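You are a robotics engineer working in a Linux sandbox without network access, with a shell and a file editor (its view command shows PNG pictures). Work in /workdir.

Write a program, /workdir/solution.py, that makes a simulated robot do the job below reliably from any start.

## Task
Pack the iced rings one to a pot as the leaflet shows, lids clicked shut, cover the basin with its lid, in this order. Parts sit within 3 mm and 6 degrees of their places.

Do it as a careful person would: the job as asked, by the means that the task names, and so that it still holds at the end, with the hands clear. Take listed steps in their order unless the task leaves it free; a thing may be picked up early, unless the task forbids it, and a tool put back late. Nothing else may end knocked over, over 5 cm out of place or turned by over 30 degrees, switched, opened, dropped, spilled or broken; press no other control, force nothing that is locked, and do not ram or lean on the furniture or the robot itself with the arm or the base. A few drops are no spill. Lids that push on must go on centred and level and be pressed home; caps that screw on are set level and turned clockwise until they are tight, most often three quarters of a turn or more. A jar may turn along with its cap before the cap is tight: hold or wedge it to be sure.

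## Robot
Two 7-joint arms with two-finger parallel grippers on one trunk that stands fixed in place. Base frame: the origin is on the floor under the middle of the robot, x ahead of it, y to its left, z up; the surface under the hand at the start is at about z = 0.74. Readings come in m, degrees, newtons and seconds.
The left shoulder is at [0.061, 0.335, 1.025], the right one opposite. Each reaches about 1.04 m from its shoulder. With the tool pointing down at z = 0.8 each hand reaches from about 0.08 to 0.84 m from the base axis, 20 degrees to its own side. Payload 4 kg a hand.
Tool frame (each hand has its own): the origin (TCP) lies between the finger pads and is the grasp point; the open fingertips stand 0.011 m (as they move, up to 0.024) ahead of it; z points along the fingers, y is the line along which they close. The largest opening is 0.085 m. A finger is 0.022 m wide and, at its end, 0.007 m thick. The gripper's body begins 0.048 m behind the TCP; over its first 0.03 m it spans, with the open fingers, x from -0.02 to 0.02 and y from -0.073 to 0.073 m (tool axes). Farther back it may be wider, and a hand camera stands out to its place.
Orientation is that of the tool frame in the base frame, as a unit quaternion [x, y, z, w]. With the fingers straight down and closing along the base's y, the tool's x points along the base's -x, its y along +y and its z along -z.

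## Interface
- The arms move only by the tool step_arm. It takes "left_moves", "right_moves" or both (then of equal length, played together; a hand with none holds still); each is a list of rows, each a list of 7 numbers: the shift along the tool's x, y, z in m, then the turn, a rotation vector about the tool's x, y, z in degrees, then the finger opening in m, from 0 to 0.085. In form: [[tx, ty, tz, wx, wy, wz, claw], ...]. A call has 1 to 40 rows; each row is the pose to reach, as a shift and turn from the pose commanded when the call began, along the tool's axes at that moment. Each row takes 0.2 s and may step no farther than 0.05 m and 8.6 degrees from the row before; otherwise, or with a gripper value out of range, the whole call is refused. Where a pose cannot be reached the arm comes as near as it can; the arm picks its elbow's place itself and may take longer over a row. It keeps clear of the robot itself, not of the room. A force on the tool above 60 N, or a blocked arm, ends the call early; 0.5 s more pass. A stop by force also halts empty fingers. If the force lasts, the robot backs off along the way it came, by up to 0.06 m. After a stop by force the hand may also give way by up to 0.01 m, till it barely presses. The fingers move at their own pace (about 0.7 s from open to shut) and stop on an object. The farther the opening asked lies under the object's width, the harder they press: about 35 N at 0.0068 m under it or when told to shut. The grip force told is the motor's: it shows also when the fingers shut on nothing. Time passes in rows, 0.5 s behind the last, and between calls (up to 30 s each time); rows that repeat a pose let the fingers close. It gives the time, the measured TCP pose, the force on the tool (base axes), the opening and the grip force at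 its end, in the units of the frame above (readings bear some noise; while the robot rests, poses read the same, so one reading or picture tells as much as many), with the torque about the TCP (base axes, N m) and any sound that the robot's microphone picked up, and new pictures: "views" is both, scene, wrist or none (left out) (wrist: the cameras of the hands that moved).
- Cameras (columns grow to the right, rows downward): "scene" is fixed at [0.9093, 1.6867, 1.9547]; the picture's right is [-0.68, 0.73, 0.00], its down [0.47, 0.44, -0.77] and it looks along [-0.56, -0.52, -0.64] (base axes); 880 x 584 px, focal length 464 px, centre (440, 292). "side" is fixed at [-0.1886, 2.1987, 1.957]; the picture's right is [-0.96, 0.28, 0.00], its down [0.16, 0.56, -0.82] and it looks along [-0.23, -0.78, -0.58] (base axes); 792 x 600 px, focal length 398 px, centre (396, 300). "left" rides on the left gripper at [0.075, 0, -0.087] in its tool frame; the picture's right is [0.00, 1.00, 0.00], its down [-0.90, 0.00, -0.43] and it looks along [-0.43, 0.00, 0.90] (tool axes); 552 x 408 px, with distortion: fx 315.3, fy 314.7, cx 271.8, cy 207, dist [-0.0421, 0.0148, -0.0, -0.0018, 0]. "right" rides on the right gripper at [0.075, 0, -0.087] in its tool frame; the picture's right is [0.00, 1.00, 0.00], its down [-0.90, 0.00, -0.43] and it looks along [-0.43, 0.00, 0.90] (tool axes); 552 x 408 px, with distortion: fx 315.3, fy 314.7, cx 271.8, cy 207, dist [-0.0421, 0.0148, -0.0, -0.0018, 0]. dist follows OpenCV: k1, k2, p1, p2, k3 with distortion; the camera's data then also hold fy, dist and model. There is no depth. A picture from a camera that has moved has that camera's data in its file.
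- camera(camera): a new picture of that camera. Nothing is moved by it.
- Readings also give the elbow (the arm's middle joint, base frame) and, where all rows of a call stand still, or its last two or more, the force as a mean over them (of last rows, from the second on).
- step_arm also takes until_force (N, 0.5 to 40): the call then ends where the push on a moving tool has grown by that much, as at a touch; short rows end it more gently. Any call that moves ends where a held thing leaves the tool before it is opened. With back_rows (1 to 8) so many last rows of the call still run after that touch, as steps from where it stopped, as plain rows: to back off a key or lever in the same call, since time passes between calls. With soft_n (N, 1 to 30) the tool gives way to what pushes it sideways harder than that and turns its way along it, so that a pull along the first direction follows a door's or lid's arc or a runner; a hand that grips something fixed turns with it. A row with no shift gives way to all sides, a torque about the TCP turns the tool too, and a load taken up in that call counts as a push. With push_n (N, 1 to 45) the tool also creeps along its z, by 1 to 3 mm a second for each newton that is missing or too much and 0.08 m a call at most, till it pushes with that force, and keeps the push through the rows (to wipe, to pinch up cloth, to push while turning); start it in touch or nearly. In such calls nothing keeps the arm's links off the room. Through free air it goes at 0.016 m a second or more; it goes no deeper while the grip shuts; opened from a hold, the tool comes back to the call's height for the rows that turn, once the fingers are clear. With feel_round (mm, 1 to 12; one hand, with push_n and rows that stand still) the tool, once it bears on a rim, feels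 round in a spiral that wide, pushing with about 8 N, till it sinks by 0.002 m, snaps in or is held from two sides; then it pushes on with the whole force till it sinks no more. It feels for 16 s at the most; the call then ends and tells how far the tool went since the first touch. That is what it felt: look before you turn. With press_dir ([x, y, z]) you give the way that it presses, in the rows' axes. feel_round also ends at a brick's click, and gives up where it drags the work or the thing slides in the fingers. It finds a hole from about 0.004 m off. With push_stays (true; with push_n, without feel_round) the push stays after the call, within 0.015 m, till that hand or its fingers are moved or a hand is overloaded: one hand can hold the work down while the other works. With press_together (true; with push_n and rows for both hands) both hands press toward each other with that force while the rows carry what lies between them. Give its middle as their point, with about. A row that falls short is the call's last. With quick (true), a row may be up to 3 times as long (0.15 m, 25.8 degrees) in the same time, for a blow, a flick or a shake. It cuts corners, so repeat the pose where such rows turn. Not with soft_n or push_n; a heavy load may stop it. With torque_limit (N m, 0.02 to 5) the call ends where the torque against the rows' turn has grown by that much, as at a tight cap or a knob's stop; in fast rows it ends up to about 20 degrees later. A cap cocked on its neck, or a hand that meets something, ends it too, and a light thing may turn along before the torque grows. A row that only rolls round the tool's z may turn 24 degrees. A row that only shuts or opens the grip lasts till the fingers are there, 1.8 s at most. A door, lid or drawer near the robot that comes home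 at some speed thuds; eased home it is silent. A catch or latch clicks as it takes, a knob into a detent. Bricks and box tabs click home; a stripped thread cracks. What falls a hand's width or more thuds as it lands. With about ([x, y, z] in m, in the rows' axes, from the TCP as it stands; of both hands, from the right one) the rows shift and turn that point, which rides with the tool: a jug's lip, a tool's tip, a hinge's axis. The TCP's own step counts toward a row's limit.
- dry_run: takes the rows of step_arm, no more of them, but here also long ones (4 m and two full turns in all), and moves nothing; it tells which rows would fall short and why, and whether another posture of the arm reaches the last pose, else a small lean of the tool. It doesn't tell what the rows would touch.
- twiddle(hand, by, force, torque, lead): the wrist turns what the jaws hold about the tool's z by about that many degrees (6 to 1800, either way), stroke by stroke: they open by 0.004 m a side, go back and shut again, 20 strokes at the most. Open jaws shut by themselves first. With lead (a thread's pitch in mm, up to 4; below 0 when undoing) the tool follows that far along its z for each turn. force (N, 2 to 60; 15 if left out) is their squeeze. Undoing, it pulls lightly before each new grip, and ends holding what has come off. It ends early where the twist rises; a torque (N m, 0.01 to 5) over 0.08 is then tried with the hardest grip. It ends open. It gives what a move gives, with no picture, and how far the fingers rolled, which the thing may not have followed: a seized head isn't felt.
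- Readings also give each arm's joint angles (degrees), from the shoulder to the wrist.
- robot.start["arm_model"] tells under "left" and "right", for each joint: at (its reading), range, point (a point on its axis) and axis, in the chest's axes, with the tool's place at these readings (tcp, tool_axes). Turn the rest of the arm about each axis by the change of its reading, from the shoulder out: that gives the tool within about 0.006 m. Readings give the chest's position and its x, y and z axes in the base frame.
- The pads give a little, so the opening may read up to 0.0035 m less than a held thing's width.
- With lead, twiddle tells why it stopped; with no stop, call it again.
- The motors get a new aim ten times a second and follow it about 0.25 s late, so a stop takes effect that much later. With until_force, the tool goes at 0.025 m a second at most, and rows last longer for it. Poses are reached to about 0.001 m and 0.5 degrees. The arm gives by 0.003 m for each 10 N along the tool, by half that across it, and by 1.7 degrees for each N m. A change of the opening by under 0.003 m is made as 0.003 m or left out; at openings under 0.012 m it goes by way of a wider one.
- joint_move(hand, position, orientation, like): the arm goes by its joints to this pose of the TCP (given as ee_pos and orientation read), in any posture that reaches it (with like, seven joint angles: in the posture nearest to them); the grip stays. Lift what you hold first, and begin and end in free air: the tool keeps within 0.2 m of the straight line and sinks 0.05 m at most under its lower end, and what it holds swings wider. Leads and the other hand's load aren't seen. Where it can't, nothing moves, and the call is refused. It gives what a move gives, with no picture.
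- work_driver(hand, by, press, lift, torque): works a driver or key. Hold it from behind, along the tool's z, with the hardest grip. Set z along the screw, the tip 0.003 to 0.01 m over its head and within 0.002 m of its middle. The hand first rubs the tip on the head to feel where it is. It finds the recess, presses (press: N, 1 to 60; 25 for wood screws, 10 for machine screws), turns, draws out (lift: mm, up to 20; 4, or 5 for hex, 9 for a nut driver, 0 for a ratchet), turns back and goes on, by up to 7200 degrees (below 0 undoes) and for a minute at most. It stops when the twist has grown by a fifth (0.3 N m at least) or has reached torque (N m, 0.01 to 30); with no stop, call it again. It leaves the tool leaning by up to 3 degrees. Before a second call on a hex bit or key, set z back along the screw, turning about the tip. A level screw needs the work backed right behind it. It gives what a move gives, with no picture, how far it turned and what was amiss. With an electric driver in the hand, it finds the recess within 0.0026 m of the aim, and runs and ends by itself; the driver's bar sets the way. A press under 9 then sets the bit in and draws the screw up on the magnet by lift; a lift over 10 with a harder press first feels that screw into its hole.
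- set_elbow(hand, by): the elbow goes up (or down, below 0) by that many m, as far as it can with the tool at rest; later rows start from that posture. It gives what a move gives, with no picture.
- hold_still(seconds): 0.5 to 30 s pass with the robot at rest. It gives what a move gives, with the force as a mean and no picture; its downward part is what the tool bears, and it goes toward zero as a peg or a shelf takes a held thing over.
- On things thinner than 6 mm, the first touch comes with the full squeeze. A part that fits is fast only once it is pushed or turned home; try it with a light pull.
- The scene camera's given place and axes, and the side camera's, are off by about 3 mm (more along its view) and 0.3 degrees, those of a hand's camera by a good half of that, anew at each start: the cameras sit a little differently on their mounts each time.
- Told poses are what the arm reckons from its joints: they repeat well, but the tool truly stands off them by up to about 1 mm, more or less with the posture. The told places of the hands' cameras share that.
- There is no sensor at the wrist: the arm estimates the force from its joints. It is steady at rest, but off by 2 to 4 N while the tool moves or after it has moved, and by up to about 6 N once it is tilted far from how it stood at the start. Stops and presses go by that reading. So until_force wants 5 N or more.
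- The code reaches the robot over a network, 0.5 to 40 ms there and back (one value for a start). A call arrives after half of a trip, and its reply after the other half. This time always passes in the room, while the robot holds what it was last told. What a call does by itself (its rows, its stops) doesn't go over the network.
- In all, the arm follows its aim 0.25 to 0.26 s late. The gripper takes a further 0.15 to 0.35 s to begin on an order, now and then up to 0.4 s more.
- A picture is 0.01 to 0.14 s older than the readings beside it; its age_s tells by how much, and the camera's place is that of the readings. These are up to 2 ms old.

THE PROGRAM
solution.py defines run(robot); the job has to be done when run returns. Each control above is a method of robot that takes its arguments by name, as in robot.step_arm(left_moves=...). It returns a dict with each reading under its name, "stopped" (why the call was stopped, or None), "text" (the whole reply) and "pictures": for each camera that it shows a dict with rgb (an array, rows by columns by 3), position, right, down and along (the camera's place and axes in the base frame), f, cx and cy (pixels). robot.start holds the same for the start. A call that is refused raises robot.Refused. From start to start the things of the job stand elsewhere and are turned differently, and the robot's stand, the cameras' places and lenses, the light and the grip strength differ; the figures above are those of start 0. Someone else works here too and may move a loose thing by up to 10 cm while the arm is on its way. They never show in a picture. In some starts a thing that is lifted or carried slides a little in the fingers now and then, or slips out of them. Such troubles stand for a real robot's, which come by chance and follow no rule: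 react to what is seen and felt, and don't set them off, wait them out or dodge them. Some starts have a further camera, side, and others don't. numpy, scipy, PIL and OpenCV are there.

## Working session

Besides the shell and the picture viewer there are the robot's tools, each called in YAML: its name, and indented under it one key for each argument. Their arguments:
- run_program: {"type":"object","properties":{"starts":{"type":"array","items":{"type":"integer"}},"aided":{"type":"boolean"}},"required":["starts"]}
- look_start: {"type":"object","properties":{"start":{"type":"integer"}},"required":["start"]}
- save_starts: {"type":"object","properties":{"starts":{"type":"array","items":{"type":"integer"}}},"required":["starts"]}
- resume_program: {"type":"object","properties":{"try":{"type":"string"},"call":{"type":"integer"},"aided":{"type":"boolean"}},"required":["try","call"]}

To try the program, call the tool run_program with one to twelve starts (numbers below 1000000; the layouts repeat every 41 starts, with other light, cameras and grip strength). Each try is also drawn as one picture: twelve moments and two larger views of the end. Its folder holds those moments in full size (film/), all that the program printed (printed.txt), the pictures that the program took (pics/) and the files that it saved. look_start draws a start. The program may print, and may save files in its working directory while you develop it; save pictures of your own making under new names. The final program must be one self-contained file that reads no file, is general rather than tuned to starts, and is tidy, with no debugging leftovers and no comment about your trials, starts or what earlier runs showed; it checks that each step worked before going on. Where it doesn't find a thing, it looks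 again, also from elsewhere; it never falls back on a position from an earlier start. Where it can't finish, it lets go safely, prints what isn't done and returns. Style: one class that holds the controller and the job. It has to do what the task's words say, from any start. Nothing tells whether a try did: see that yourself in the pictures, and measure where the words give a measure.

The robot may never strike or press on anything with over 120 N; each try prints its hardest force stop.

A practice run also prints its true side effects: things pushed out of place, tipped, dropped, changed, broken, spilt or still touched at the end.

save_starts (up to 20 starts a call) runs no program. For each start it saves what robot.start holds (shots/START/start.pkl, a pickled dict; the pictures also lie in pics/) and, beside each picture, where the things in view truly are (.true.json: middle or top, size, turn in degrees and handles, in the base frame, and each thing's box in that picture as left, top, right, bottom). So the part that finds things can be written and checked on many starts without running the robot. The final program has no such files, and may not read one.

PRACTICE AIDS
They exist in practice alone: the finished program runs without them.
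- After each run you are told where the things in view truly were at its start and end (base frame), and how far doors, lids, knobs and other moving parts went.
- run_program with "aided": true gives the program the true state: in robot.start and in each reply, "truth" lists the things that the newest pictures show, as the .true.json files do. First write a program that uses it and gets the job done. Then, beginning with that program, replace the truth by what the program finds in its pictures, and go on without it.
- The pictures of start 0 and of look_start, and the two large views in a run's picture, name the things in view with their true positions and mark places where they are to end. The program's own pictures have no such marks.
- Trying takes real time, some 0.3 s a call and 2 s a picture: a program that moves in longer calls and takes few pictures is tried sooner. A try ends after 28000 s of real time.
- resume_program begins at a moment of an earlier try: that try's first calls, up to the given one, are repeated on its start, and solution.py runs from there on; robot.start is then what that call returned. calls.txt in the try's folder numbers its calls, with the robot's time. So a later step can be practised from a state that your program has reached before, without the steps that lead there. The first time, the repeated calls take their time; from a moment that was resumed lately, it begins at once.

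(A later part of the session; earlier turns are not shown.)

```bash
cd /workdir && cat src/p5_job.py
```

```text
    # ------------------------------------------------------------------ taking and setting down

    def seize(self, hand, thing, place, grip, tolerance=0.004, shortfall=0.002):
        """From above the thing: goes down round it, grips it and checks the grip."""
        kind = thing.kind
        self.lower(hand, place @ grip)
        if self.short_of(hand, place @ grip) > shortfall:
            raise RuntimeError(f"something is in the way at the {kind.name}")
        self.move(hand, opening=kind.squeeze)
        if self.state[hand + "_finger_force"] < 2 or abs(self.state[hand + "_width"] - kind.width) > tolerance:
            raise RuntimeError(f"the {kind.name} is not properly in the fingers")
        held = inv(self.tool(hand)) @ place
        held[1, 3] = 0
        self.forget([thing])
        self.load = SimpleNamespace(thing=thing, hand=hand, held=held, source=self.tool(hand))

    def take(self, plan, free):
        """From above the thing: looks at it closely and grips it."""
        hand, thing, kind = plan.hand, plan.thing, plan.thing.kind
        turn = inv(thing.place) @ nudged(plan.place, thing.place[:3, 3] - plan.place[:3, 3])
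        hover = nudged(thing.place @ turn @ plan.grip, (kind.solids[-1].top + kind.depth + 0.012) * UP)
        view = self.lower(hand, hover, look=True)
        seen = self.fit(view, kind.model, thing.place, free)
        if self.short_of(hand, hover) > 0.003 or not seen.good or apart(seen.place, thing.place) > 0.006:
            raise RuntimeError(f"the {kind.name} is not where it was")
        self.seize(hand, thing, seen.place @ turn, plan.grip)
        self.taken.append(thing)

    def fetch(self, kind, goal, hand, icing=None):
        """Picks up a pot, a lid or a ring of that icing, in a grip that suits the goal."""
        for _ in range(4):
            things = self.gather(kind, icing, 1)
            if not things:
                raise RuntimeError(f"no {icing or 'loose'} {kind.name} is to be seen")
            plan = self.plan(things, goal, hand)
            self.last_seen = plan.place
            before = [thing.place for thing in self.loose(kind)]
            view = self.travel(plan.hand, plan.place @ plan.grip, opening=kind.gap, look=True)
            found = self.notice(view, kind, plan.place, 0.1)
            if not any(thing is plan.thing for thing in found):
                raise RuntimeError(f"the {kind.name} is not where it was")
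            if all(min(apart(thing.place, old) for old in before) < 0.004 for thing in found):
                break
        self.take(plan, "xy")

    def holding_at(self, goal):
        """The hand's pose that has the load at the goal."""
        load = self.load
        _, place = self.best_turn(load.hand, load.thing, goal, inv(load.held))
        if place is None:
            raise RuntimeError(f"the place of the {load.thing.kind.name} is out of reach")
        return place @ inv(load.held)

    def well_pose(self, well, height):
        """The pose at that height over a well's floor, in the middle of the well or of its pot."""
        pot = self.packed(POT, well)
        place = self.board.place @ pose((*well, height - WELL_DEPTH))
        return nudged(place, [*(pot.place - place)[:2, 3], 0]) if pot else place

    def see_pot(self, view, well):
        pot = self.packed(POT, well)
        seen = self.fit(self.unobstructed(view, pot), POT.model, pot.place, "xy", reach=5)
        if seen.good and apart(seen.place, pot.place) < 0.004:
            pot.place = seen.place

    def line_up(self, well, height, lift, model):
        """Brings the load to hover over a well; returns the hand's pose that has it at that height in the well."""
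        load, hand = self.load, self.load.hand
        for _ in range(4):
            tool = self.holding_at(self.well_pose(well, height))
            view = self.travel(hand, nudged(tool, pose(yaw=yaw_of(tool))[:3, 0] * -0.07), look=True)
            if not self.still_there(view, self.board):
                self.find_again(self.board, hand)
                continue
            if self.packed(POT, well):
                self.see_pot(view, well)
            goal = self.well_pose(well, height)
            hover = nudged(tool, goal[:3, 3] - (tool @ load.held)[:3, 3] + lift * UP)
            self.travel(hand, hover)
            view = self.lower(hand, hover, look=True)
            seen = self.fit(view, model, view.tool @ load.held, "xy", reach=14)
            if seen.good:
                load.held = inv(view.tool) @ seen.place
            if self.short_of(hand, hover) < 0.003 and self.still_there(view, self.board):
                return nudged(tool, goal[:3, 3] - (tool @ load.held)[:3, 3])
        raise RuntimeError(f"the {load.thing.kind.name} cannot be lined up with its place")

    def release(self):
        """Opens the fingers, takes them up and returns the view from there."""
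        load, self.load = self.load, None
        self.move(load.hand, self.tool(load.hand), opening=load.thing.kind.gap)
        return self.rise(load.hand, 0.045, look=True)

    def put_back(self):
        if self.load:
            hand, source = self.load.hand, self.load.source
            self.travel(hand, source)
            self.lower(hand, source)
            self.release()

    def retrieve(self, kind, stray, spot):
        """Grips a thing however it leans, rights it and sets it down at the spot."""
        hand, axis = self.home(kind)[1], stray[:3, 2]
        place = pose(stray[:3, 3] + kind.waist * (UP - axis))
        bearing = self.bearing(hand, place[:3, 3])
        leaning = SimpleNamespace(**vars(kind))
        leaning.depth = min(kind.waist + 0.011, kind.height - 0.0025)
        leaning.turns = [yaw for yaw in ROUND if abs(axis @ pose(yaw=yaw)[:3, 1]) < 0.18 + 0.03 * self.setbacks]
        halfway = 28 + lean_of(axis, max(leaning.turns, key=lambda yaw: np.cos(np.radians(yaw - bearing)))) / 2
        leaning.pitches = sorted(range(0, 61, 10), key=lambda pitch: abs(pitch - halfway))
        plan = self.plan([SimpleNamespace(kind=leaning, place=place)], None, hand)
        self.travel(plan.hand, plan.place @ plan.grip, opening=kind.gap)
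        self.seize(plan.hand, self.add(kind, spot), plan.place, plan.grip, tolerance=0.008, shortfall=0.006)
        self.rise(plan.hand, 0.03)
        pitch = lean_of(plan.grip[:3, 2], 0) - lean_of(axis, yaw_of(plan.place))
        self.load.held = inv(self.grip(leaning, np.clip(pitch, 5, 50), 0))
        self.load.source = self.holding_at(spot)
        self.put_back()

    def round_up(self, kind, icing):
        """After a setback: counts the things still to be packed, and brings one that has strayed back to its kind."""
        home, hand = self.home(kind)
        count = ICING.count(icing) if icing else len(WELLS)
        count -= sum(thing.kind is kind and thing.icing == icing and thing.well is not None for thing in self.things)
        self.gather(kind, icing, count)
        self.forget([thing for thing in self.loose(kind)
                     if (np.abs((inv(home.place) @ thing.place)[:2, 3]) > home.kind.solids[0].half - 0.015).any()
                     or (self.setbacks > 1 and apart(thing.place, self.last_seen) < 0.02)])
        spots = [thing.place for thing in self.taken if thing.kind is kind]
        if spots and sum(thing.icing == icing for thing in self.loose(kind)) < count:
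            self.park()
            stray = self.trace(kind, hand, home.place @ pose((kind.kept, 0, 0)))
            if stray is not None:
                self.last_seen = stray
                self.retrieve(kind, stray, max(reversed(spots), key=lambda spot: min(
                    [0.08] + [apart(spot, thing.place) for thing in self.loose(kind)])))
                self.forget(self.loose(kind))
        self.park()

    def recover(self):
        """Frees the hand and takes it up; only the sign, which cannot stand by itself, stays in the fingers."""
        at_limit = "out of reach" in self.state["text"]
        self.forget(self.loose(POT) + self.loose(LID) + self.loose(RING))
        if self.busy and not self.load:
            self.move(self.busy, self.tool(self.busy), opening=min(OPEN, self.state[self.busy + "_width"] + 0.01))
        if self.load and self.load.thing.kind is not SIGN:
            self.put_back()
        if self.busy:
            self.travel(self.busy, nudged(self.aim[self.busy], 0.03 * UP))
        if self.busy and at_limit:
            self.unfold(self.busy, POSTURE[self.busy])

    # ------------------------------------------------------------------ the job

    def get_ready(self):
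        self.things = []
        self.board = self.tray = self.basin = self.cover = None
        self.board = self.add(BOARD, self.find(BOARD, "right", (0.64, -0.12), radius=0.35))

    def survey(self):
        self.things = [self.board]
        board = self.board.place
        self.basin = self.add(BASIN, self.find(BASIN, "left", apply(board, (-0.1, 0.33, 0))))
        self.cover = self.add(COVER, self.find(COVER, "left", apply(board, (-0.16, 0.05, 0))))
        self.tray = self.add(TRAY, self.find(TRAY, "right", apply(board, (-0.1, -0.26, 0))))
        self.add(SIGN, self.sign_home())
        self.rightmost = min(self.rightmost, self.tray.place[1, 3] - 0.2)

    def inspect(self, well):
        """After a setback: a view from above the well, to tell how far its step has got."""
        hand, middle = "right", self.well_pose(well, POT.height)[:3, 3]
        view = self.overlook(hand, middle, 0.2, self.bearing(hand, middle), 33)
        if not self.still_there(view, self.board):
            self.find_again(self.board, hand)
            raise RuntimeError("the board is not where it was")
        return view

    def seated(self, view, kind, well):
        """The pose of the pot, ring or lid in its place at the well, if the view shows it there."""
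        model, height, play = {"pot": (EMPTY_POT, POT.height, 0.003), "lid": (LID_ON_POT, LID_TOP, 0.002),
                               "ring": (RING_IN_POT, POT_FLOOR + RING.height, 0.006)}[kind.name]
        if kind is not POT:
            self.see_pot(view, well)
        goal = self.well_pose(well, height)
        seen = self.fit(view, model, goal, "xy")
        if seen.good and seen.shown > 0.5 and apart(seen.place, goal) < play:
            return seen.place if kind is not RING or self.has_hole(view, seen.place) else None
        return goal if kind is LID and self.clicks else None

    def bring(self, kind, well, carry, icing=None):
        """Has a thing carried to the well unless it is there already; returns its pose as seen there."""
        place = self.seated(self.inspect(well), kind, well) if self.setbacks else None
        if place is None:
            if self.setbacks:
                self.round_up(kind, icing)
            carry()
            self.last_seen = self.well_pose(well, 0)
            place = self.seated(self.release(), kind, well)
        if place is None:
            raise RuntimeError(f"the {kind.name} does not sit in its place")
        return place

    def set_pot(self, well):
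        def carry():
            self.fetch(POT, self.well_pose(well, POT.height), "right")
            for _ in range(3):
                tool = self.line_up(well, POT.height, WELL_DEPTH + 0.008, EMPTY_POT)
                self.lower(self.busy, nudged(tool, -0.001 * UP), stride=0.003)
                if self.short_of(self.busy, tool) < 0.006:
                    return
            raise RuntimeError("the pot does not go into its well")

        self.add(POT, self.bring(POT, well, carry), well=well)

    def drag(self, hand, ring, goal):
        """Draws a ring along to the goal, with the shut fingertips in its hole; returns the view afterwards."""
        start = self.aim[hand]
        tool = self.touching(start, ring[:3, 3] + 0.006 * UP)
        self.move(hand, nudged(tool, 0.015 * UP), opening=0, stride=0.02, settle=5)
        self.lower(hand, tool, force=6, stride=0.002)
        self.move(hand, nudged(self.aim[hand], [*(goal - ring)[:2, 3], 0]), stride=0.001)
        self.rise(hand, 0.015)
        return self.move(hand, start, opening=RING.gap, stride=0.02, settle=5, look=True)

    def set_ring(self, well, icing):
        def carry():
            over_rim = POT.height + RING.depth + 0.002
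            self.fetch(RING, self.well_pose(well, over_rim), "left", icing)
            tool = self.line_up(well, over_rim, 0.008, RING_IN_POT)
            self.lower(self.busy, tool, stride=0.003)

        place = self.bring(RING, well, carry, icing)
        for _ in range(4):
            if apart(place, self.well_pose(well, 0)) < 0.0016:
                break
            place = self.seated(self.drag(self.busy, place, self.well_pose(well, 0)), RING, well)
            if place is None:
                raise RuntimeError("the ring has left its place")
        if apart(place, self.well_pose(well, 0)) > 0.003:
            raise RuntimeError("the ring stays off the middle")
        self.add(RING, place, well=well, icing=icing)

    def press(self, hand, lid, force):
        """Presses a lid's middle with the shut fingertips; returns the view afterwards.

        The arm yields outwards under the load, so it aims a little inwards to push straight down.
        """
        start = self.aim[hand]
        tool = self.touching(start, lid[:3, 3])
        down = apply(pose(yaw=self.bearing(hand, lid[:3, 3]), pitch=-14), -UP)
        self.move(hand, nudged(tool, 0.02 * UP), opening=0, stride=0.02, settle=5)
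        self.lower(hand, nudged(tool, 0.002 * UP))
        self.move(hand, settle=14, push_n=force, press_dir=(down @ (tool @ FLIP)[:3, :3]).tolist())
        self.move(hand, nudged(self.aim[hand], -0.05 * down), stride=0.02)
        return self.move(hand, start, opening=LID.gap, stride=0.02, settle=5, look=True)

    def set_lid(self, well):
        def carry():
            self.fetch(LID, self.well_pose(well, LID_TOP), "right")
            tool = self.line_up(well, LID_TOP, 0.012, LID_ON_POT)
            self.lower(self.busy, nudged(tool, -0.0015 * UP), stride=0.003)

        self.clicks = self.clicks if self.setbacks else 0
        place = self.bring(LID, well, carry)
        for force in (16, 24, 32):
            place = self.seated(self.press(self.busy, place, force), LID, well)
            if place is None:
                raise RuntimeError("the lid has left its place")
            if self.clicks:
                self.add(LID, place, well=well)
                return
        raise RuntimeError("the lid does not click shut")

    def sign_home(self):
        return self.standing(SIGN, self.tray.place @ pose((SIGN.kept, 0, 0)))

    def sign_goal(self):
        return self.board.place @ pose((*SLOT, SIGN.height - WELL_DEPTH))

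    def slotted(self, view):
        """The sign's pose if it stands in its slot, whose play lets it lean a little."""
        for lean in (0, -4.5, 4.5):
            goal = self.sign_goal() @ pose((0, 0, -0.055), pitch=lean) @ pose((0, 0, 0.055))
            seen = self.fit(view, SIGN_FACE, goal, "xy", reach=5)
            if seen.good and seen.shown > 0.6 and apart(seen.place, goal) < 0.0025:
                return goal
        return None

    def trace_sign(self):
        fallen = self.trace(FALLEN_SIGN, "right", self.sign_home())
        if fallen is None:
            raise RuntimeError("the sign is not to be seen")
        self.last_seen = fallen
        return fallen @ pose((SIGN.height / 2, 0, 0), pitch=-90) @ pose(yaw=180 * (fallen[1, 1] < 0))

    def plan_sign(self, sign, pitches, downs):
        """The best grip on a sign's side edges, so far down from its top, or None if no hand reaches it."""
        kind = SimpleNamespace(**{**vars(SIGN), "pitches": [pitch for pitch in pitches if 0 < pitch < 66], "depth": 0})
        things = []
        for down in downs:
            place = pose(apply(sign, (0, 0, -down)), yaw_of(sign))
            room = place[2, 3] - self.standing(FALLEN_SIGN, place)[2, 3]
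            things.append(SimpleNamespace(kind=kind, place=nudged(place, -np.clip(room, 0.001, 0.007) * UP)))
        try:
            return self.plan(things, None, "right")
        except RuntimeError:
            return None

    def regrip_sign(self, sign):
        """Grips the sign however it lies. Unless that grip suits the slot, lays it on the tray, top towards the robot.

        From there the hand, rolled half round, takes it in the grip that does.
        """
        spot = pose(apply(self.tray.place, (0.06, 0.03, TRAY.floor)))
        lean = lean_of(sign[:3, 2], yaw_of(sign))
        rolled = lean > 80 and apart(sign, spot) < 0.07
        plan = self.plan_sign(sign, lean + np.array(SIGN.pitches) * (-1 if rolled else 1), (0.02, 0.012))
        suits = plan and self.clearance([plan.place @ plan.grip], SIGN.gap, None)[0] > 0
        if not suits:
            plan = self.plan_sign(sign, (25, 35, 15, 45, 5), (0.02, 0.012, 0.03, 0.04, 0.05))
        if plan is None:
            raise RuntimeError("no hand reaches the sign")
        hand, roll = plan.hand, pose(yaw=180 if rolled and suits else 0)
        self.travel(hand, plan.place @ plan.grip @ roll, opening=SIGN.gap)
        self.seize(hand, SimpleNamespace(kind=SIGN), plan.place, plan.grip @ roll, shortfall=0.008)
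        self.load.held = self.load.held @ inv(plan.place) @ sign @ roll
        self.rise(hand, 0.025)
        if not suits:
            angle = lean_of(plan.grip[:3, 2], 0) - lean
            tool = pose(spot[:3, 3] + 0.017 * UP, self.bearing(hand, spot[:3, 3]), np.clip(90 - abs(angle), 5, 35))
            self.load.source = tool @ pose(yaw=180 if angle > 0 else 0)
            self.park()
            self.put_back()
            self.last_seen = spot
            self.park()

    def take_sign(self):
        """Takes the sign from its stand, if it is there."""
        if self.setbacks:
            self.find_again(self.tray, "right")
        stand = self.sign_home()
        view = self.overlook("right", stand[:3, 3], 0.2 + 0.03 * self.setbacks, yaw_of(stand), 45)
        place = self.spot(view, SIGN, stand, 0.03 + 0.03 * self.setbacks)
        self.forget(self.loose(SIGN))
        self.last_seen = stand
        if place is not None:
            seen = self.fit(view, SIGN_FACE, place, "xyvw")
            plan = self.plan([self.add(SIGN, seen.place if seen.good else place)], self.sign_goal(), "right")
            self.travel(plan.hand, plan.place @ plan.grip, opening=SIGN.gap)
            self.take(plan, "xyw")
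            self.rise(plan.hand, 0.025)

    def see_sign(self, view):
        """Notes how the sign sits in the fingers."""
        slides = sorted(itertools.product((-0.004, 0, 0.004), [0], np.arange(-0.018, 0.007, 0.003)), key=norm)
        fits = [self.fit(self.unmasked(view), SIGN_FACE, nudged(view.tool @ self.load.held, slide), "xyzvw", reach=5)
                for slide in slides]
        seen = max(fits, key=lambda seen: round(seen.overall, 1))
        if seen.good:
            self.load.held = inv(view.tool) @ seen.place

    def aim_sign(self):
        """Holds the sign just beyond its slot, where both show; returns the hand's pose that has it in the slot."""
        load = self.load
        beyond = self.sign_goal() @ pose((0.005, 0, WELL_DEPTH + 0.004))
        view = self.lower(load.hand, beyond @ inv(load.held), look=True)
        self.see_sign(view)
        slot = self.fit(self.unobstructed(view), SLOT_ALONE, self.board.place, reach=5)
        if slot.good and slot.shown > 0.5:
            self.shift(self.board, slot.place)
        return self.sign_goal() @ inv(load.held)

    def insert_sign(self):
        hand = self.load.hand
        view = self.travel(hand, nudged(self.holding_at(self.sign_goal()), (-0.06, 0, 0)), look=True)
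        self.see_sign(view)
        if not self.still_there(view, self.board):
            self.find_again(self.board, hand)
        self.travel(hand, self.holding_at(self.sign_goal()))
        for offset in (0, 0, -0.0006, 0.0006, -0.0012, 0.0012):
            tool = nudged(self.aim_sign(), (offset, 0, 0))
            self.lower(hand, nudged(tool, -0.002 * UP), stride=0.002, force=6)
            if self.short_of(hand, tool) < 0.004:
                self.move(hand, nudged(self.tool(hand), 0.0012 * UP))
                return
            self.rise(hand, 0.008)
        raise RuntimeError("the sign does not go into its slot")

    def set_sign(self):
        if not any(thing.kind is SIGN for thing in self.taken):
            self.take_sign()
        sign = None if self.load else self.slotted(self.inspect(SLOT))
        for attempt in range(6):
            if sign is not None and (apart(sign, self.sign_goal()) < 0.001 or attempt > 1):
                self.add(SIGN, sign, well=SLOT)
                return
            if not self.load:
                self.regrip_sign(self.trace_sign() if sign is None else sign)
            if self.load:
                self.insert_sign()
                self.last_seen = self.sign_goal()
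                sign = self.slotted(self.release())
                sign = self.slotted(self.inspect(SLOT)) if sign is None else sign
        raise RuntimeError("the sign does not stand in its slot")

    def peer_past(self, view, thing):
        """A view from where, at about the same height, most of a thing's edge shows past the load."""
        view, points = self.unobstructed(view), apply(thing.place, thing.kind.model.points)
        shifts = itertools.product(np.arange(-0.18, 0.01, 0.02), np.arange(-0.16, 0.17, 0.02), [0.02])
        tools = [self.within_reach(view.hand, nudged(view.tool, shift)) for shift in shifts]
        shown = [self.sample(view.free, self.project(view, points - (tool - view.tool)[:3, 3])[None]).sum()
                 for tool in tools]
        return self.travel(view.hand, tools[np.argmax(shown)], stride=0.02, look=True)

    def covered(self):
        """Whether the basin lid's knob shows in the middle of the basin."""
        view = self.overlook("left", self.basin.place[:3, 3], 0.38, pitch=24)
        seat = self.fit(view, BASIN.model, self.basin.place, reach=5)
        knob = self.fit(view, KNOB, nudged(self.basin.place, COVER_SEAT * UP), "xy")
        return (seat.good and knob.good and apart(knob.place, seat.place) < 0.003
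                and self.colour(view, nudged(knob.place, 0.037 * UP)) == "blue")

    def retrieve_cover(self):
        """Unless the basin lid lies flat on the table, finds its knob and lays it back where it was."""
        home = self.cover.place
        if self.spot(self.overlook("left", home[:3, 3], 0.45), COVER, home, 0.15) is not None:
            return
        knob = self.trace(STRAY_KNOB, "left", home)
        if knob is None:
            raise RuntimeError("the basin lid is not to be seen")
        self.last_seen = knob
        view = self.overlook("left", knob[:3, 3], 0.4)
        fits = [self.fit(view, UNDER_KNOB, knob @ pose(yaw=yaw), "w", reach=24) for yaw in range(0, 180, 6)]
        place = max(fits, key=lambda seen: seen.overall).place @ pose((0, 0, -0.041))
        plan = self.plan([SimpleNamespace(kind=COVER, place=place)], home, "left")
        self.travel(plan.hand, nudged(plan.place @ plan.grip, 0.06 * UP), opening=COVER.gap + 0.01)
        self.seize(plan.hand, self.cover, plan.place, plan.grip, shortfall=0.007)
        self.load.source = self.holding_at(home)
        self.rise(plan.hand, 0.07)
        self.put_back()

    def lower_cover(self):
        """Lowers the basin lid into its seat, after a look at how it hangs from where it hides the basin."""
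        load, hand, seat = self.load, self.load.hand, nudged(self.basin.place, COVER_SEAT * UP)
        for _ in range(3):
            view = self.travel(hand, nudged(self.holding_at(seat), 0.11 * UP), stride=0.02, look=True)
            seen = self.fit(view, COVER.model, view.tool @ load.held, "xyzuvw", reach=24)
            if seen.overall > 0.7 * seen.shown:
                load.held = inv(view.tool) @ seen.place
            tool = self.holding_at(seat)
            self.lower(hand, nudged(tool, 0.008 * UP))
            self.lower(hand, nudged(tool, -0.004 * UP), stride=0.002)
            if abs(self.short_of(hand, tool)) < 0.002:
                return
        raise RuntimeError("the basin lid does not sink into its seat")

    def set_cover(self):
        if self.setbacks:
            self.retrieve_cover()
        self.find_again(self.basin, "left")
        self.find_again(self.cover, "left")
        plan = self.plan([self.cover], self.basin.place, "left")
        hand = plan.hand
        view = self.travel(hand, nudged(plan.place @ plan.grip, 0.12 * UP), opening=COVER.gap, look=True)
        if not self.still_there(view, self.cover):
            raise RuntimeError("the basin lid is not where it was")
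        self.take(plan, "xyw")
        view = self.travel(hand, self.holding_at(self.basin.place), stride=0.02, look=True)
        if not self.still_there(self.peer_past(view, self.basin), self.basin):
            raise RuntimeError("the basin is not where it was")
        self.lower_cover()
        self.last_seen = self.basin.place
        self.release()
        if not self.covered():
            raise RuntimeError("the basin lid does not sit in its seat")

    def persist(self, name, step):
        """Carries a step out, and after a setback tries it again."""
        for self.setbacks in range(9):
            try:
                if self.setbacks:
                    self.recover()
                if not self.load:
                    self.park()
                step()
                return True
            except (RuntimeError, self.robot.Refused) as setback:
                print(f"{name}: {setback}")
        return False

    def work(self):
        steps = [("find the board", self.get_ready)]
        steps += [(f"check the {hand} camera", partial(self.calibrate, hand)) for hand in ("right", "left")]
        steps += [("find the tray and the basin", self.survey)]
        steps += [(f"set pot {n}", partial(self.set_pot, well)) for n, well in enumerate(WELLS, 1)]
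        steps += [(f"fill pot {n + 1}", partial(self.set_ring, WELLS[n], ICING[n])) for n in (3, 4, 5, 0, 1, 2)]
        steps += [(f"shut pot {n}", partial(self.set_lid, well)) for n, well in enumerate(WELLS, 1)]
        steps += [("set the sign up", self.set_sign), ("cover the basin", self.set_cover)]
        while steps and self.persist(*steps[0]):
            steps.pop(0)
        self.persist("clear the hands", lambda: (self.put_back(), self.park()))
        print("Not done: " + ", ".join(name for name, _ in steps) + "." if steps else "The job is done.")


def run(robot):
    Packer(robot).work()
```

```bash
cd /workdir && cat dev/wrap.py; echo ------; cat dev/x_inj.py; echo ------; cat dev/x_arm.py; echo ------; cat dev/x_cov.py; echo ------; cat dev/resume.py; echo ------; cat dev/sl.sh; echo -----; cat dev/ed.py; echo ----; cat dev/lib.py; ls runs
```

```text
# ---- development wrapper
import pickle, sys, time, traceback
_Plain = Packer
def _truth(s):
    t = s.get("truth") or []
    return t["things"] if isinstance(t, dict) else t
class Packer(_Plain):
    def __init__(s, robot):
        s.logf = open("log.txt", "w"); s.nv = 0; s.cur = ""; s.t0 = time.time()
        super().__init__(robot)
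        s.skip = None
        if "RESUME" in globals():
            import base64
            d = pickle.loads(base64.b64decode(RESUME)); s.skip = d["step"]; s.mount = d["mount"]; s.busy = d["busy"]
            s.rightmost = d["rightmost"]; s.opening = d["opening"]
            K = {k.name: k for k in (BOARD, TRAY, BASIN, COVER, SIGN, POT, LID, RING)}
            s.taken = [SimpleNamespace(kind=K[k], place=p) for k, p in d.get("taken", [])]
            for t in d["things"]:
                t = dict(t); t = s.add(K[t.pop("kind")], **t)
                for a, k in (("board", BOARD), ("tray", TRAY), ("basin", BASIN), ("cover", COVER)):
                    if t.kind is k: setattr(s, a, t)
    def snapshot(s, name):
        pickle.dump(dict(step=name, time=s.state["time_s"], mount=s.mount, busy=s.busy, rightmost=s.rightmost, opening=s.opening, taken=[(t.kind.name, t.place) for t in s.taken],
                         things=[{**vars(t), "kind": t.kind.name} for t in s.things]), open("s_" + name.replace(" ", "_") + ".pkl", "wb"))
    def log(s, *a): print(*a, file=s.logf, flush=True)
    def who(s):
        f = sys._getframe(2); n = []
        while f and f.f_code.co_name not in ("persist", "work"):
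            if f.f_code.co_name not in ("move", "play", "make_view", "fit", "wrapped"): n.append(f.f_code.co_name)
            f = f.f_back
        return ">".join(n[::-1])
    def persist(s, name, step):
        if s.skip not in (None, name): return True
        s.skip = None
        if name == globals().get("STOP"): s.skip = "nothing"; return True
        s.snapshot(name)
        s.cur = name; s.log("=====", name, round(time.time() - s.t0))
        def wrapped():
            try: step()
            except Exception as e:
                s.log("!!!!", repr(e))
                if not isinstance(e, RuntimeError): s.log(traceback.format_exc())
                raise
        return super().persist(name, wrapped)
    def play(s, hand, poses, **o):
        s.calls = getattr(s, "calls", 0) + 1
        try: super().play(hand, poses, **o)
        finally:
            d = s.state; T = s.tool(hand); sh, tu = change(poses[-1], T)
            extra = [l for l in d["text"].split("\n") if not l.startswith(("left_", "right_", "chest", "time_s", "pictures")) and "joints allow" not in l]
            s.log(f"{d['time_s']:6.1f} {hand[0]} {s.who()} n{len(poses)} p", T[:3, 3].round(4), f"y{yaw_of(T):.0f} pi{np.degrees(np.arcsin(T[2,0])):.0f} e", (sh * 1e3).round(1), f"{np.degrees(norm(tu)):.1f} F", d[hand + "_contact_force"], "w", d[hand + "_width"], d[hand + "_finger_force"], "q", np.round(d[hand + "_joint angles"]).astype(int), "ey", round(d[hand + "_elbow"][1], 2), str(extra)[:200] if extra else "")
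    def unfold(s, hand, posture):
        q = np.round(s.state[hand + "_joint angles"]).astype(int); t = s.state["time_s"]; super().unfold(hand, posture); d = s.state
        s.log(f"   unfold {hand}", q, np.round(d[hand + "_joint angles"]).astype(int), f"{d['time_s']-t:.1f}", d["stopped"])
    def make_view(s, hand, picture):
        v = super().make_view(hand, picture); s.nv += 1; v.n = s.nv; v.truth = _truth(s.state)
        keep = {k: x for k, x in s.state.items() if k != "pictures"}
        pic = dict(picture); pic["rgb"] = cv2.imencode(".png", picture["rgb"], [cv2.IMWRITE_PNG_COMPRESSION, 1])[1]
        pickle.dump(dict(state=keep, hand=hand, picture=pic, mount=s.mount, step=s.cur, who=s.who(),
                         load=s.load and (s.load.thing.kind.name, s.load.held),
                         things=[(t.kind.name, t.place, t.well, t.icing) for t in s.things]), open(f"v{s.nv:03d}.pkl", "wb"))
        s.log(f"   view {s.nv}")
        return v
    def fit(s, view, model, place, free="xyw", reach=8):
        r = super().fit(view, model, place, free, reach)
        names = {id(v): k for k, v in globals().items()}; names.update({id(v.model): k for k, v in globals().items() if hasattr(v, "model")})
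        nm = names.get(id(model), "BOARD"); who = s.who().split(">")[-1]
        tn = {"EMP": "biscuit pot", "POT": "biscuit pot", "RIN": "iced ring", "LID": "pot lid", "SIG": "flavour sign", "BOA": "filling board", "COV": "wide blue lid", "KNO": "wide blue lid", "BAS": "shallow blue basin"}.get(nm[:3])
        c = [t for t in getattr(view, "truth", []) if t["name"] == tn]; err = ""
        if c:
            t = min(c, key=lambda t: norm(np.array(t["centre"][:2]) - r.place[:2, 3]))
            if norm(r.place[:2, 3] - t['centre'][:2]) < .02: err = f"err {((r.place[:2, 3] - t['centre'][:2]) * 1e3).round(1)} top {t['foot_top_z'][1]} tilt {t['tilt']}"
        if who not in ("notice", "<listcomp>", "see_sign", "retrieve_cover") or (who == "notice" and (r.good or r.support > .4)):
            s.log(f"     fit {nm} {who} {'ok' if r.good else 'NO'} sup {r.support:.2f} sh {r.shown:.2f}", r.place[:3, 3].round(4), f"y{yaw_of(r.place):.1f} d", ((r.place - place)[:3, 3] * 1e3).round(1), err)
        return r
    def scan(s, views, kind, near):
        t0 = time.time(); T, sc = super().scan(views, kind, near); c = apply(T, [0, 0, {"pot": -.0125, "lid": -.008}.get(kind.name, 0)]); err = ""
        tr = [t for v in views for t in v.truth if t["name"] == {"pot": "biscuit pot", "ring": "iced ring", "lid": "pot lid", "sign": "flavour sign", "knob": "wide blue lid"}[kind.name]]
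        if tr:
            t = min(tr, key=lambda t: norm(c - t["centre"])); err = f"err {((c - t['centre']) * 1e3).round()} true tilt {t['tilt']}"
        s.log(f"   SCAN {views[0].n} {kind.name} {sc:.2f}", c.round(3), f"tilt {np.degrees(np.arccos(T[2,2])):.0f} off {norm(c[:2]-near[:2])*1e3:.0f}", err, f"t {time.time()-t0:.0f}")
        return T, sc
    def see_sign(s, view):
        a = view.tool @ s.load.held; super().see_sign(view); s.log("     see_sign", *[x.round(4) for x in change(a, view.tool @ s.load.held)])
    def plan(s, things, goal, usual):
        t = time.time(); p = super().plan(things, goal, usual); T = p.place @ p.grip
        s.log(f"   plan {p.hand} {p.thing.kind.name}", p.place[:2, 3].round(3), f"yaw {yaw_of(T):.0f} pitch {np.degrees(np.arcsin(T[2,0])):.0f} clear {s.clearance([T], p.thing.kind.gap, p.thing)[0]*1e3:.1f} tilt {np.degrees(np.arccos(min(1, p.place[2,2]))):.0f} spin {yaw_of(p.place):.0f} z {p.place[2,3]:.3f} t {time.time()-t:.1f}")
        return p
np.set_printoptions(suppress=True, linewidth=200)
------


_Base = Packer
class Packer(_Base):
    """Drops things on purpose, to practise the recovery."""
    def __init__(s, robot):
        super().__init__(robot); s.armed = False
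        s.rng = np.random.default_rng(int(abs(robot.start["left_ee_pos"][0] * 1e4 + robot.start["right_ee_pos"][1] * 1e5)) + globals().get("SEED", 0))
    def play(s, hand, poses, **o):
        if s.armed and s.load and s.who().endswith("travel") and len(poses) > 11:
            s.armed = False
            k = int(s.rng.integers(2, len(poses) - 5))
            if s.rng.random() < .25 and s.load.thing.kind in (POT, LID, RING):
                return super().play(hand, poses, **o) or setattr(s, "armed", "late")
            return s.drop(hand, poses, k)
        if s.armed == "late" and s.load and s.who().endswith("travel"):
            s.armed = False
            return s.drop(hand, poses, int(s.rng.integers(0, 3)))
        return super().play(hand, poses, **o)
    def drop(s, hand, poses, k):
        poses = poses[:k + 4]; axes = (s.aim[hand] @ FLIP)[:3, :3]
        rows = [[*map(float, a @ axes), *map(float, np.degrees(b @ axes)), float(min(OPEN, s.opening[hand] + (0.014 if i >= k else 0)))] for i, (a, b) in enumerate(change(s.aim[hand], g) for g in poses)]
        s.state = s.robot.step_arm(**{hand + "_moves": rows}, views="none"); s.aim[hand] = s.tool(hand)
        s.dropped = (s.load.thing.kind, poses[k] @ s.load.held, getattr(s.load.thing, "icing", None))
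        s.log("DROP", s.load.thing.kind.name, s.dropped[1][:3, 3].round(3))
        s.opening[hand] = min(OPEN, s.opening[hand] + 0.014)
        return _Base.play(s, hand, [s.aim[hand]] * 2, views="none")
------

_Inj = Packer
class Packer(_Inj):
    def persist(s, name, step):
        s.armed = name.startswith(globals().get("ARM", ("set pot", "fill", "shut"))) and s.rng.random() < globals().get("CHANCE", .5)
        return super().persist(name, step)
------


_Base = Packer
class Packer(_Base):
    """Drops things on purpose, to practise the recovery."""
    def __init__(s, robot):
        super().__init__(robot); s.armed = False
        s.rng = np.random.default_rng(int(abs(robot.start["left_ee_pos"][0] * 1e4 + robot.start["right_ee_pos"][1] * 1e5)) + globals().get("SEED", 0))
    def play(s, hand, poses, **o):
        if s.armed and s.load and s.who().endswith("travel") and len(poses) > 11:
            s.armed = False
            k = int(s.rng.integers(2, len(poses) - 5))
            if s.rng.random() < .25 and s.load.thing.kind in (POT, LID, RING):
                return super().play(hand, poses, **o) or setattr(s, "armed", "late")
            return s.drop(hand, poses, k)
        if s.armed == "late" and s.load and s.who().endswith("travel"):
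            s.armed = False
            return s.drop(hand, poses, int(s.rng.integers(0, 3)))
        return super().play(hand, poses, **o)
    def drop(s, hand, poses, k):
        poses = poses[:k + 4]; axes = (s.aim[hand] @ FLIP)[:3, :3]
        rows = [[*map(float, a @ axes), *map(float, np.degrees(b @ axes)), float(min(OPEN, s.opening[hand] + (0.014 if i >= k else 0)))] for i, (a, b) in enumerate(change(s.aim[hand], g) for g in poses)]
        s.state = s.robot.step_arm(**{hand + "_moves": rows}, views="none"); s.aim[hand] = s.tool(hand)
        s.dropped = (s.load.thing.kind, poses[k] @ s.load.held, getattr(s.load.thing, "icing", None))
        s.log("DROP", s.load.thing.kind.name, s.dropped[1][:3, 3].round(3))
        s.opening[hand] = min(OPEN, s.opening[hand] + 0.014)
        return _Base.play(s, hand, [s.aim[hand]] * 2, views="none")

_R = Packer
class Packer(_R):
    def play(s, hand, poses, **o):
        if getattr(s, "wait", -1) >= 0 and s.load and "retrieve" not in s.who() and "put_back" not in s.who() and len(poses) > 8:
            d = [apart(p @ s.load.held, s.basin.place) for p in poses]
            if min(d) < s.wait:
                k = next(i for i, x in enumerate(d) if x < s.wait); s.wait = -1
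                s.opening[hand] = s.opening[hand]
                _Base.play(s, hand, poses[:k + 1], views="none")
                return s.drop(hand, [poses[k]] * 5, 0)
        return super().play(hand, poses, **o)
    def persist(s, name, step):
        if name != "cover the basin" or s.skip not in (None, name): return super().persist(name, step)
        for i in range(REPS):
            def again():
                if not s.setbacks:
                    if i: s.retrieve_cover()
                    s.wait = WAITS[i % len(WAITS)]
                step()
            if not super().persist(name, again): return False
        return True
REPS=6; WAITS=[.2,.15,.11,.08,.13,.05]
------
import sys,pickle,base64,os,re
run,step=sys.argv[1:3]; d=pickle.load(open(f'/workdir/runs/{run}/s_{step}.pkl','rb'))
open('/workdir/dev/x_res.py','w').write(f'\nRESUME={base64.b64encode(pickle.dumps(d)).decode()!r}\n'+(f'STOP={sys.argv[3].replace("_"," ")!r}\n' if len(sys.argv)>3 else '')+(open(os.environ['X']).read() if 'X' in os.environ else ''))
os.system('/workdir/build.sh dev/x_res.py')
print([l.strip() for l in open(f'/workdir/runs/{run}/calls.txt') if abs(float(l.split()[1])-d['time'])<.15])
------
#!/bin/bash
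# sl.sh run [grep] : short log with joints
grep -vE "^   view|notice" /workdir/runs/$1/log.txt | grep -E "${2:-.}" | sed -E "s/\['stops so far: [0-9]+'\]//; s/ +/ /g; s/again>//; s/set_[a-z]+>//; s/ e \[[^]]*\] [0-9.]*//" | cut -c1-${W:-200}
-----
def sub(f,*pairs):
    p='/workdir/src/'+f; s=open(p).read()
    for a,b in zip(pairs[::2],pairs[1::2]):
        assert s.count(a)==1,(s.count(a),a); s=s.replace(a,b)
    open(p,'w').write(s)
def method(f,name,text):
    import re
    p='/workdir/src/'+f; s=open(p).read()
    m=re.search(r'(    @staticmethod\n)?    def '+name+r'\(.*?\n(?=\n    (def |@|# ---)|\n\ndef |\n?\Z)',s,re.S); assert m,name
    s=s[:m.start()]+text.strip('\n')+'\n'+s[m.end():] if text.strip() else s[:m.start()]+s[m.end()+1:]
    open(p,'w').write(s)
----
import sys,glob,pickle,time,re,os
import numpy as np, cv2
np.set_printoptions(suppress=True,precision=4,linewidth=170)
exec(''.join(open('/workdir/src/'+f).read() for f in sorted(os.listdir('/workdir/src')) if f.endswith('.py')))
KINDS={k.name:k for k in (BOARD,TRAY,BASIN,COVER,SIGN,POT,LID,RING)}
def rundir(r):
    return r if r.startswith('/') else '/workdir/runs/'+r.replace('runs/','')
def load(run,n=None):
    f=run if n is None else f'{rundir(run)}/v{n:03d}.pkl'
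    d=pickle.load(open(f,'rb')); pic=d['picture']; pic['rgb']=cv2.imdecode(pic['rgb'],1)
    P=Packer(SimpleNamespace(start=d['state'])); P.mount=d['mount']
    for nm,pl,we,ic in d['things']:
        t=P.add(KINDS[nm],pl,well=we,icing=ic)
        for a,k in(('board',BOARD),('tray',TRAY),('basin',BASIN),('cover',COVER)):
            if t.kind is k: setattr(P,a,t)
    if d['load']: P.load=SimpleNamespace(thing=SimpleNamespace(kind=KINDS[d['load'][0]]),held=d['load'][1],hand=d['hand'])
    w=P.make_view(d['hand'],pic); w.rgb=pic['rgb']; t=d['state'].get('truth') or []; w.truth=t['things'] if isinstance(t,dict) else t
    w.name=f.split('start')[1].replace('.pkl','')+' '+d['step']; w.who=d['who']; w.step=d['step']; w.d=d
    return P,w
def views(pat,who='',step=''):
    for run in sorted(glob.glob(rundir(pat))):
        cur='';last=''
        for l in open(run+'/log.txt'):
            if l.startswith('====='): cur=l
            elif l.startswith('   view'):
                if re.search(who,last) and re.search(step,cur): yield load(run,int(l.split()[1]))
            elif re.match(r'\s*\d+\.\d [lr] ',l): last=l.split()[2]
def draw(P,w,items,mask=True):
    im=w.rgb.copy()
    if mask:
        c=cv2.findContours(w.free,cv2.RETR_LIST,cv2.CHAIN_APPROX_NONE)[0]; cv2.drawContours(im,c,-1,(255,0,255),1)
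    for m,T in items:
        e=P.edges(w,m,T,3); Q=P.project(w,apply(T,e.points))
        for p,s,f,o in zip(Q,e.shown,e.found,e.offset):
            if s: cv2.circle(im,(int(round(p[0])),int(round(p[1]))),1,(0,255,0) if f and abs(o)<m.slack else (255,0,0),-1)
    cv2.putText(im,w.name,(5,20),0,0.6,(255,0,0),2)
    return im
def crop(P,w,im,pt,size=(184,136),k=3):
    p=P.project(w,np.array([pt]))[0]; im=cv2.resize(cv2.getRectSubPix(im,size,tuple(map(float,p))),None,fx=k,fy=k,interpolation=cv2.INTER_CUBIC)
    cv2.putText(im,w.name,(5,20),0,0.6,(255,0,0),2); return im
def sheet(ims,out='/workdir/v/a.png',cols=4):
    ims=list(ims); cols=min(cols,len(ims))
    while len(ims)%cols: ims.append(ims[0]*0)
    cv2.imwrite(out,np.vstack([np.hstack(ims[i:i+cols]) for i in range(0,len(ims),cols)])[:,:,::-1])
def near(w,name,p):
    t=[x for x in w.truth if x['name']==name]
    return min(t,key=lambda x:np.linalg.norm(np.array(x['centre'][:2])-p[:2])) if t else None
def old(run,n):
    d=pickle.load(open(f'{run}/{n}.pkl','rb')); P=Packer(SimpleNamespace(start=d))
    M=pickle.load(open('/workdir/dev/mounts.pkl','rb'))
    if run in M: P.mount=M[run]
    h=[k for k in d['pictures'] if k in('left','right')][0]
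    w=P.make_view(h,d['pictures'][h]); w.rgb=d['pictures'][h]['rgb']; t=d.get('truth',[]); w.truth=t['things'] if isinstance(t,dict) else t; w.name=run[-2:]+n
    return P,w
OLD=sorted(glob.glob('/workdir/runs/010_*'))
def offsets(P,w,m,T,reach=3):
    e=P.edges(w,m,T,reach); depth=(apply(inv(w.camera),T[:3,3]))[2]; k=depth/w.focal[0]*1e3; out=[]
    for p in m.parts:
        s=p&e.shown; f=s&e.found&(np.abs(e.offset)<2)
        out+=[f.sum()/max(1,s.sum()),np.median(e.offset[f])*k if f.any() else np.nan,np.std(e.offset[f])*k if f.any() else np.nan]
    return out
002_start1
004_start0
005_start0
006_start0
007_start0
008_start0
009_start0
010_start11
010_start14
010_start16
010_start23
010_start25
010_start3
010_start32
010_start33
010_start34
010_start36
010_start4
010_start5
011_start0
012_start0
013_start0
014_start0
015_start0
016_start0
017_start0
018_start1
018_start2
018_start23
019_start23
020_start3
020_start4
020_start5
020_start6
020_start7
020_start8
021_start10
021_start11
021_start12
021_start23
021_start4
021_start9
022_start13
022_start14
022_start15
022_start16
022_start17
022_start18
022_start19
022_start20
022_start21
022_start22
023_start24
023_start25
023_start26
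023_start27
023_start28
023_start29
024_start30
024_start31
024_start32
024_start33
024_start34
024_start35
025_start36
025_start37
025_start38
025_start39
025_start54
025_start55
025_start56
025_start57
025_start58
025_start59
025_start60
025_start61
026_start32
026_start36
026_start54
026_start55
026_start56
026_start57
026_start59
026_start61
027_start32
027_start36
027_start57
027_start61
028_start38
029_start38
030_start38
031_start38
032_start38
033_start38
034_start36
```

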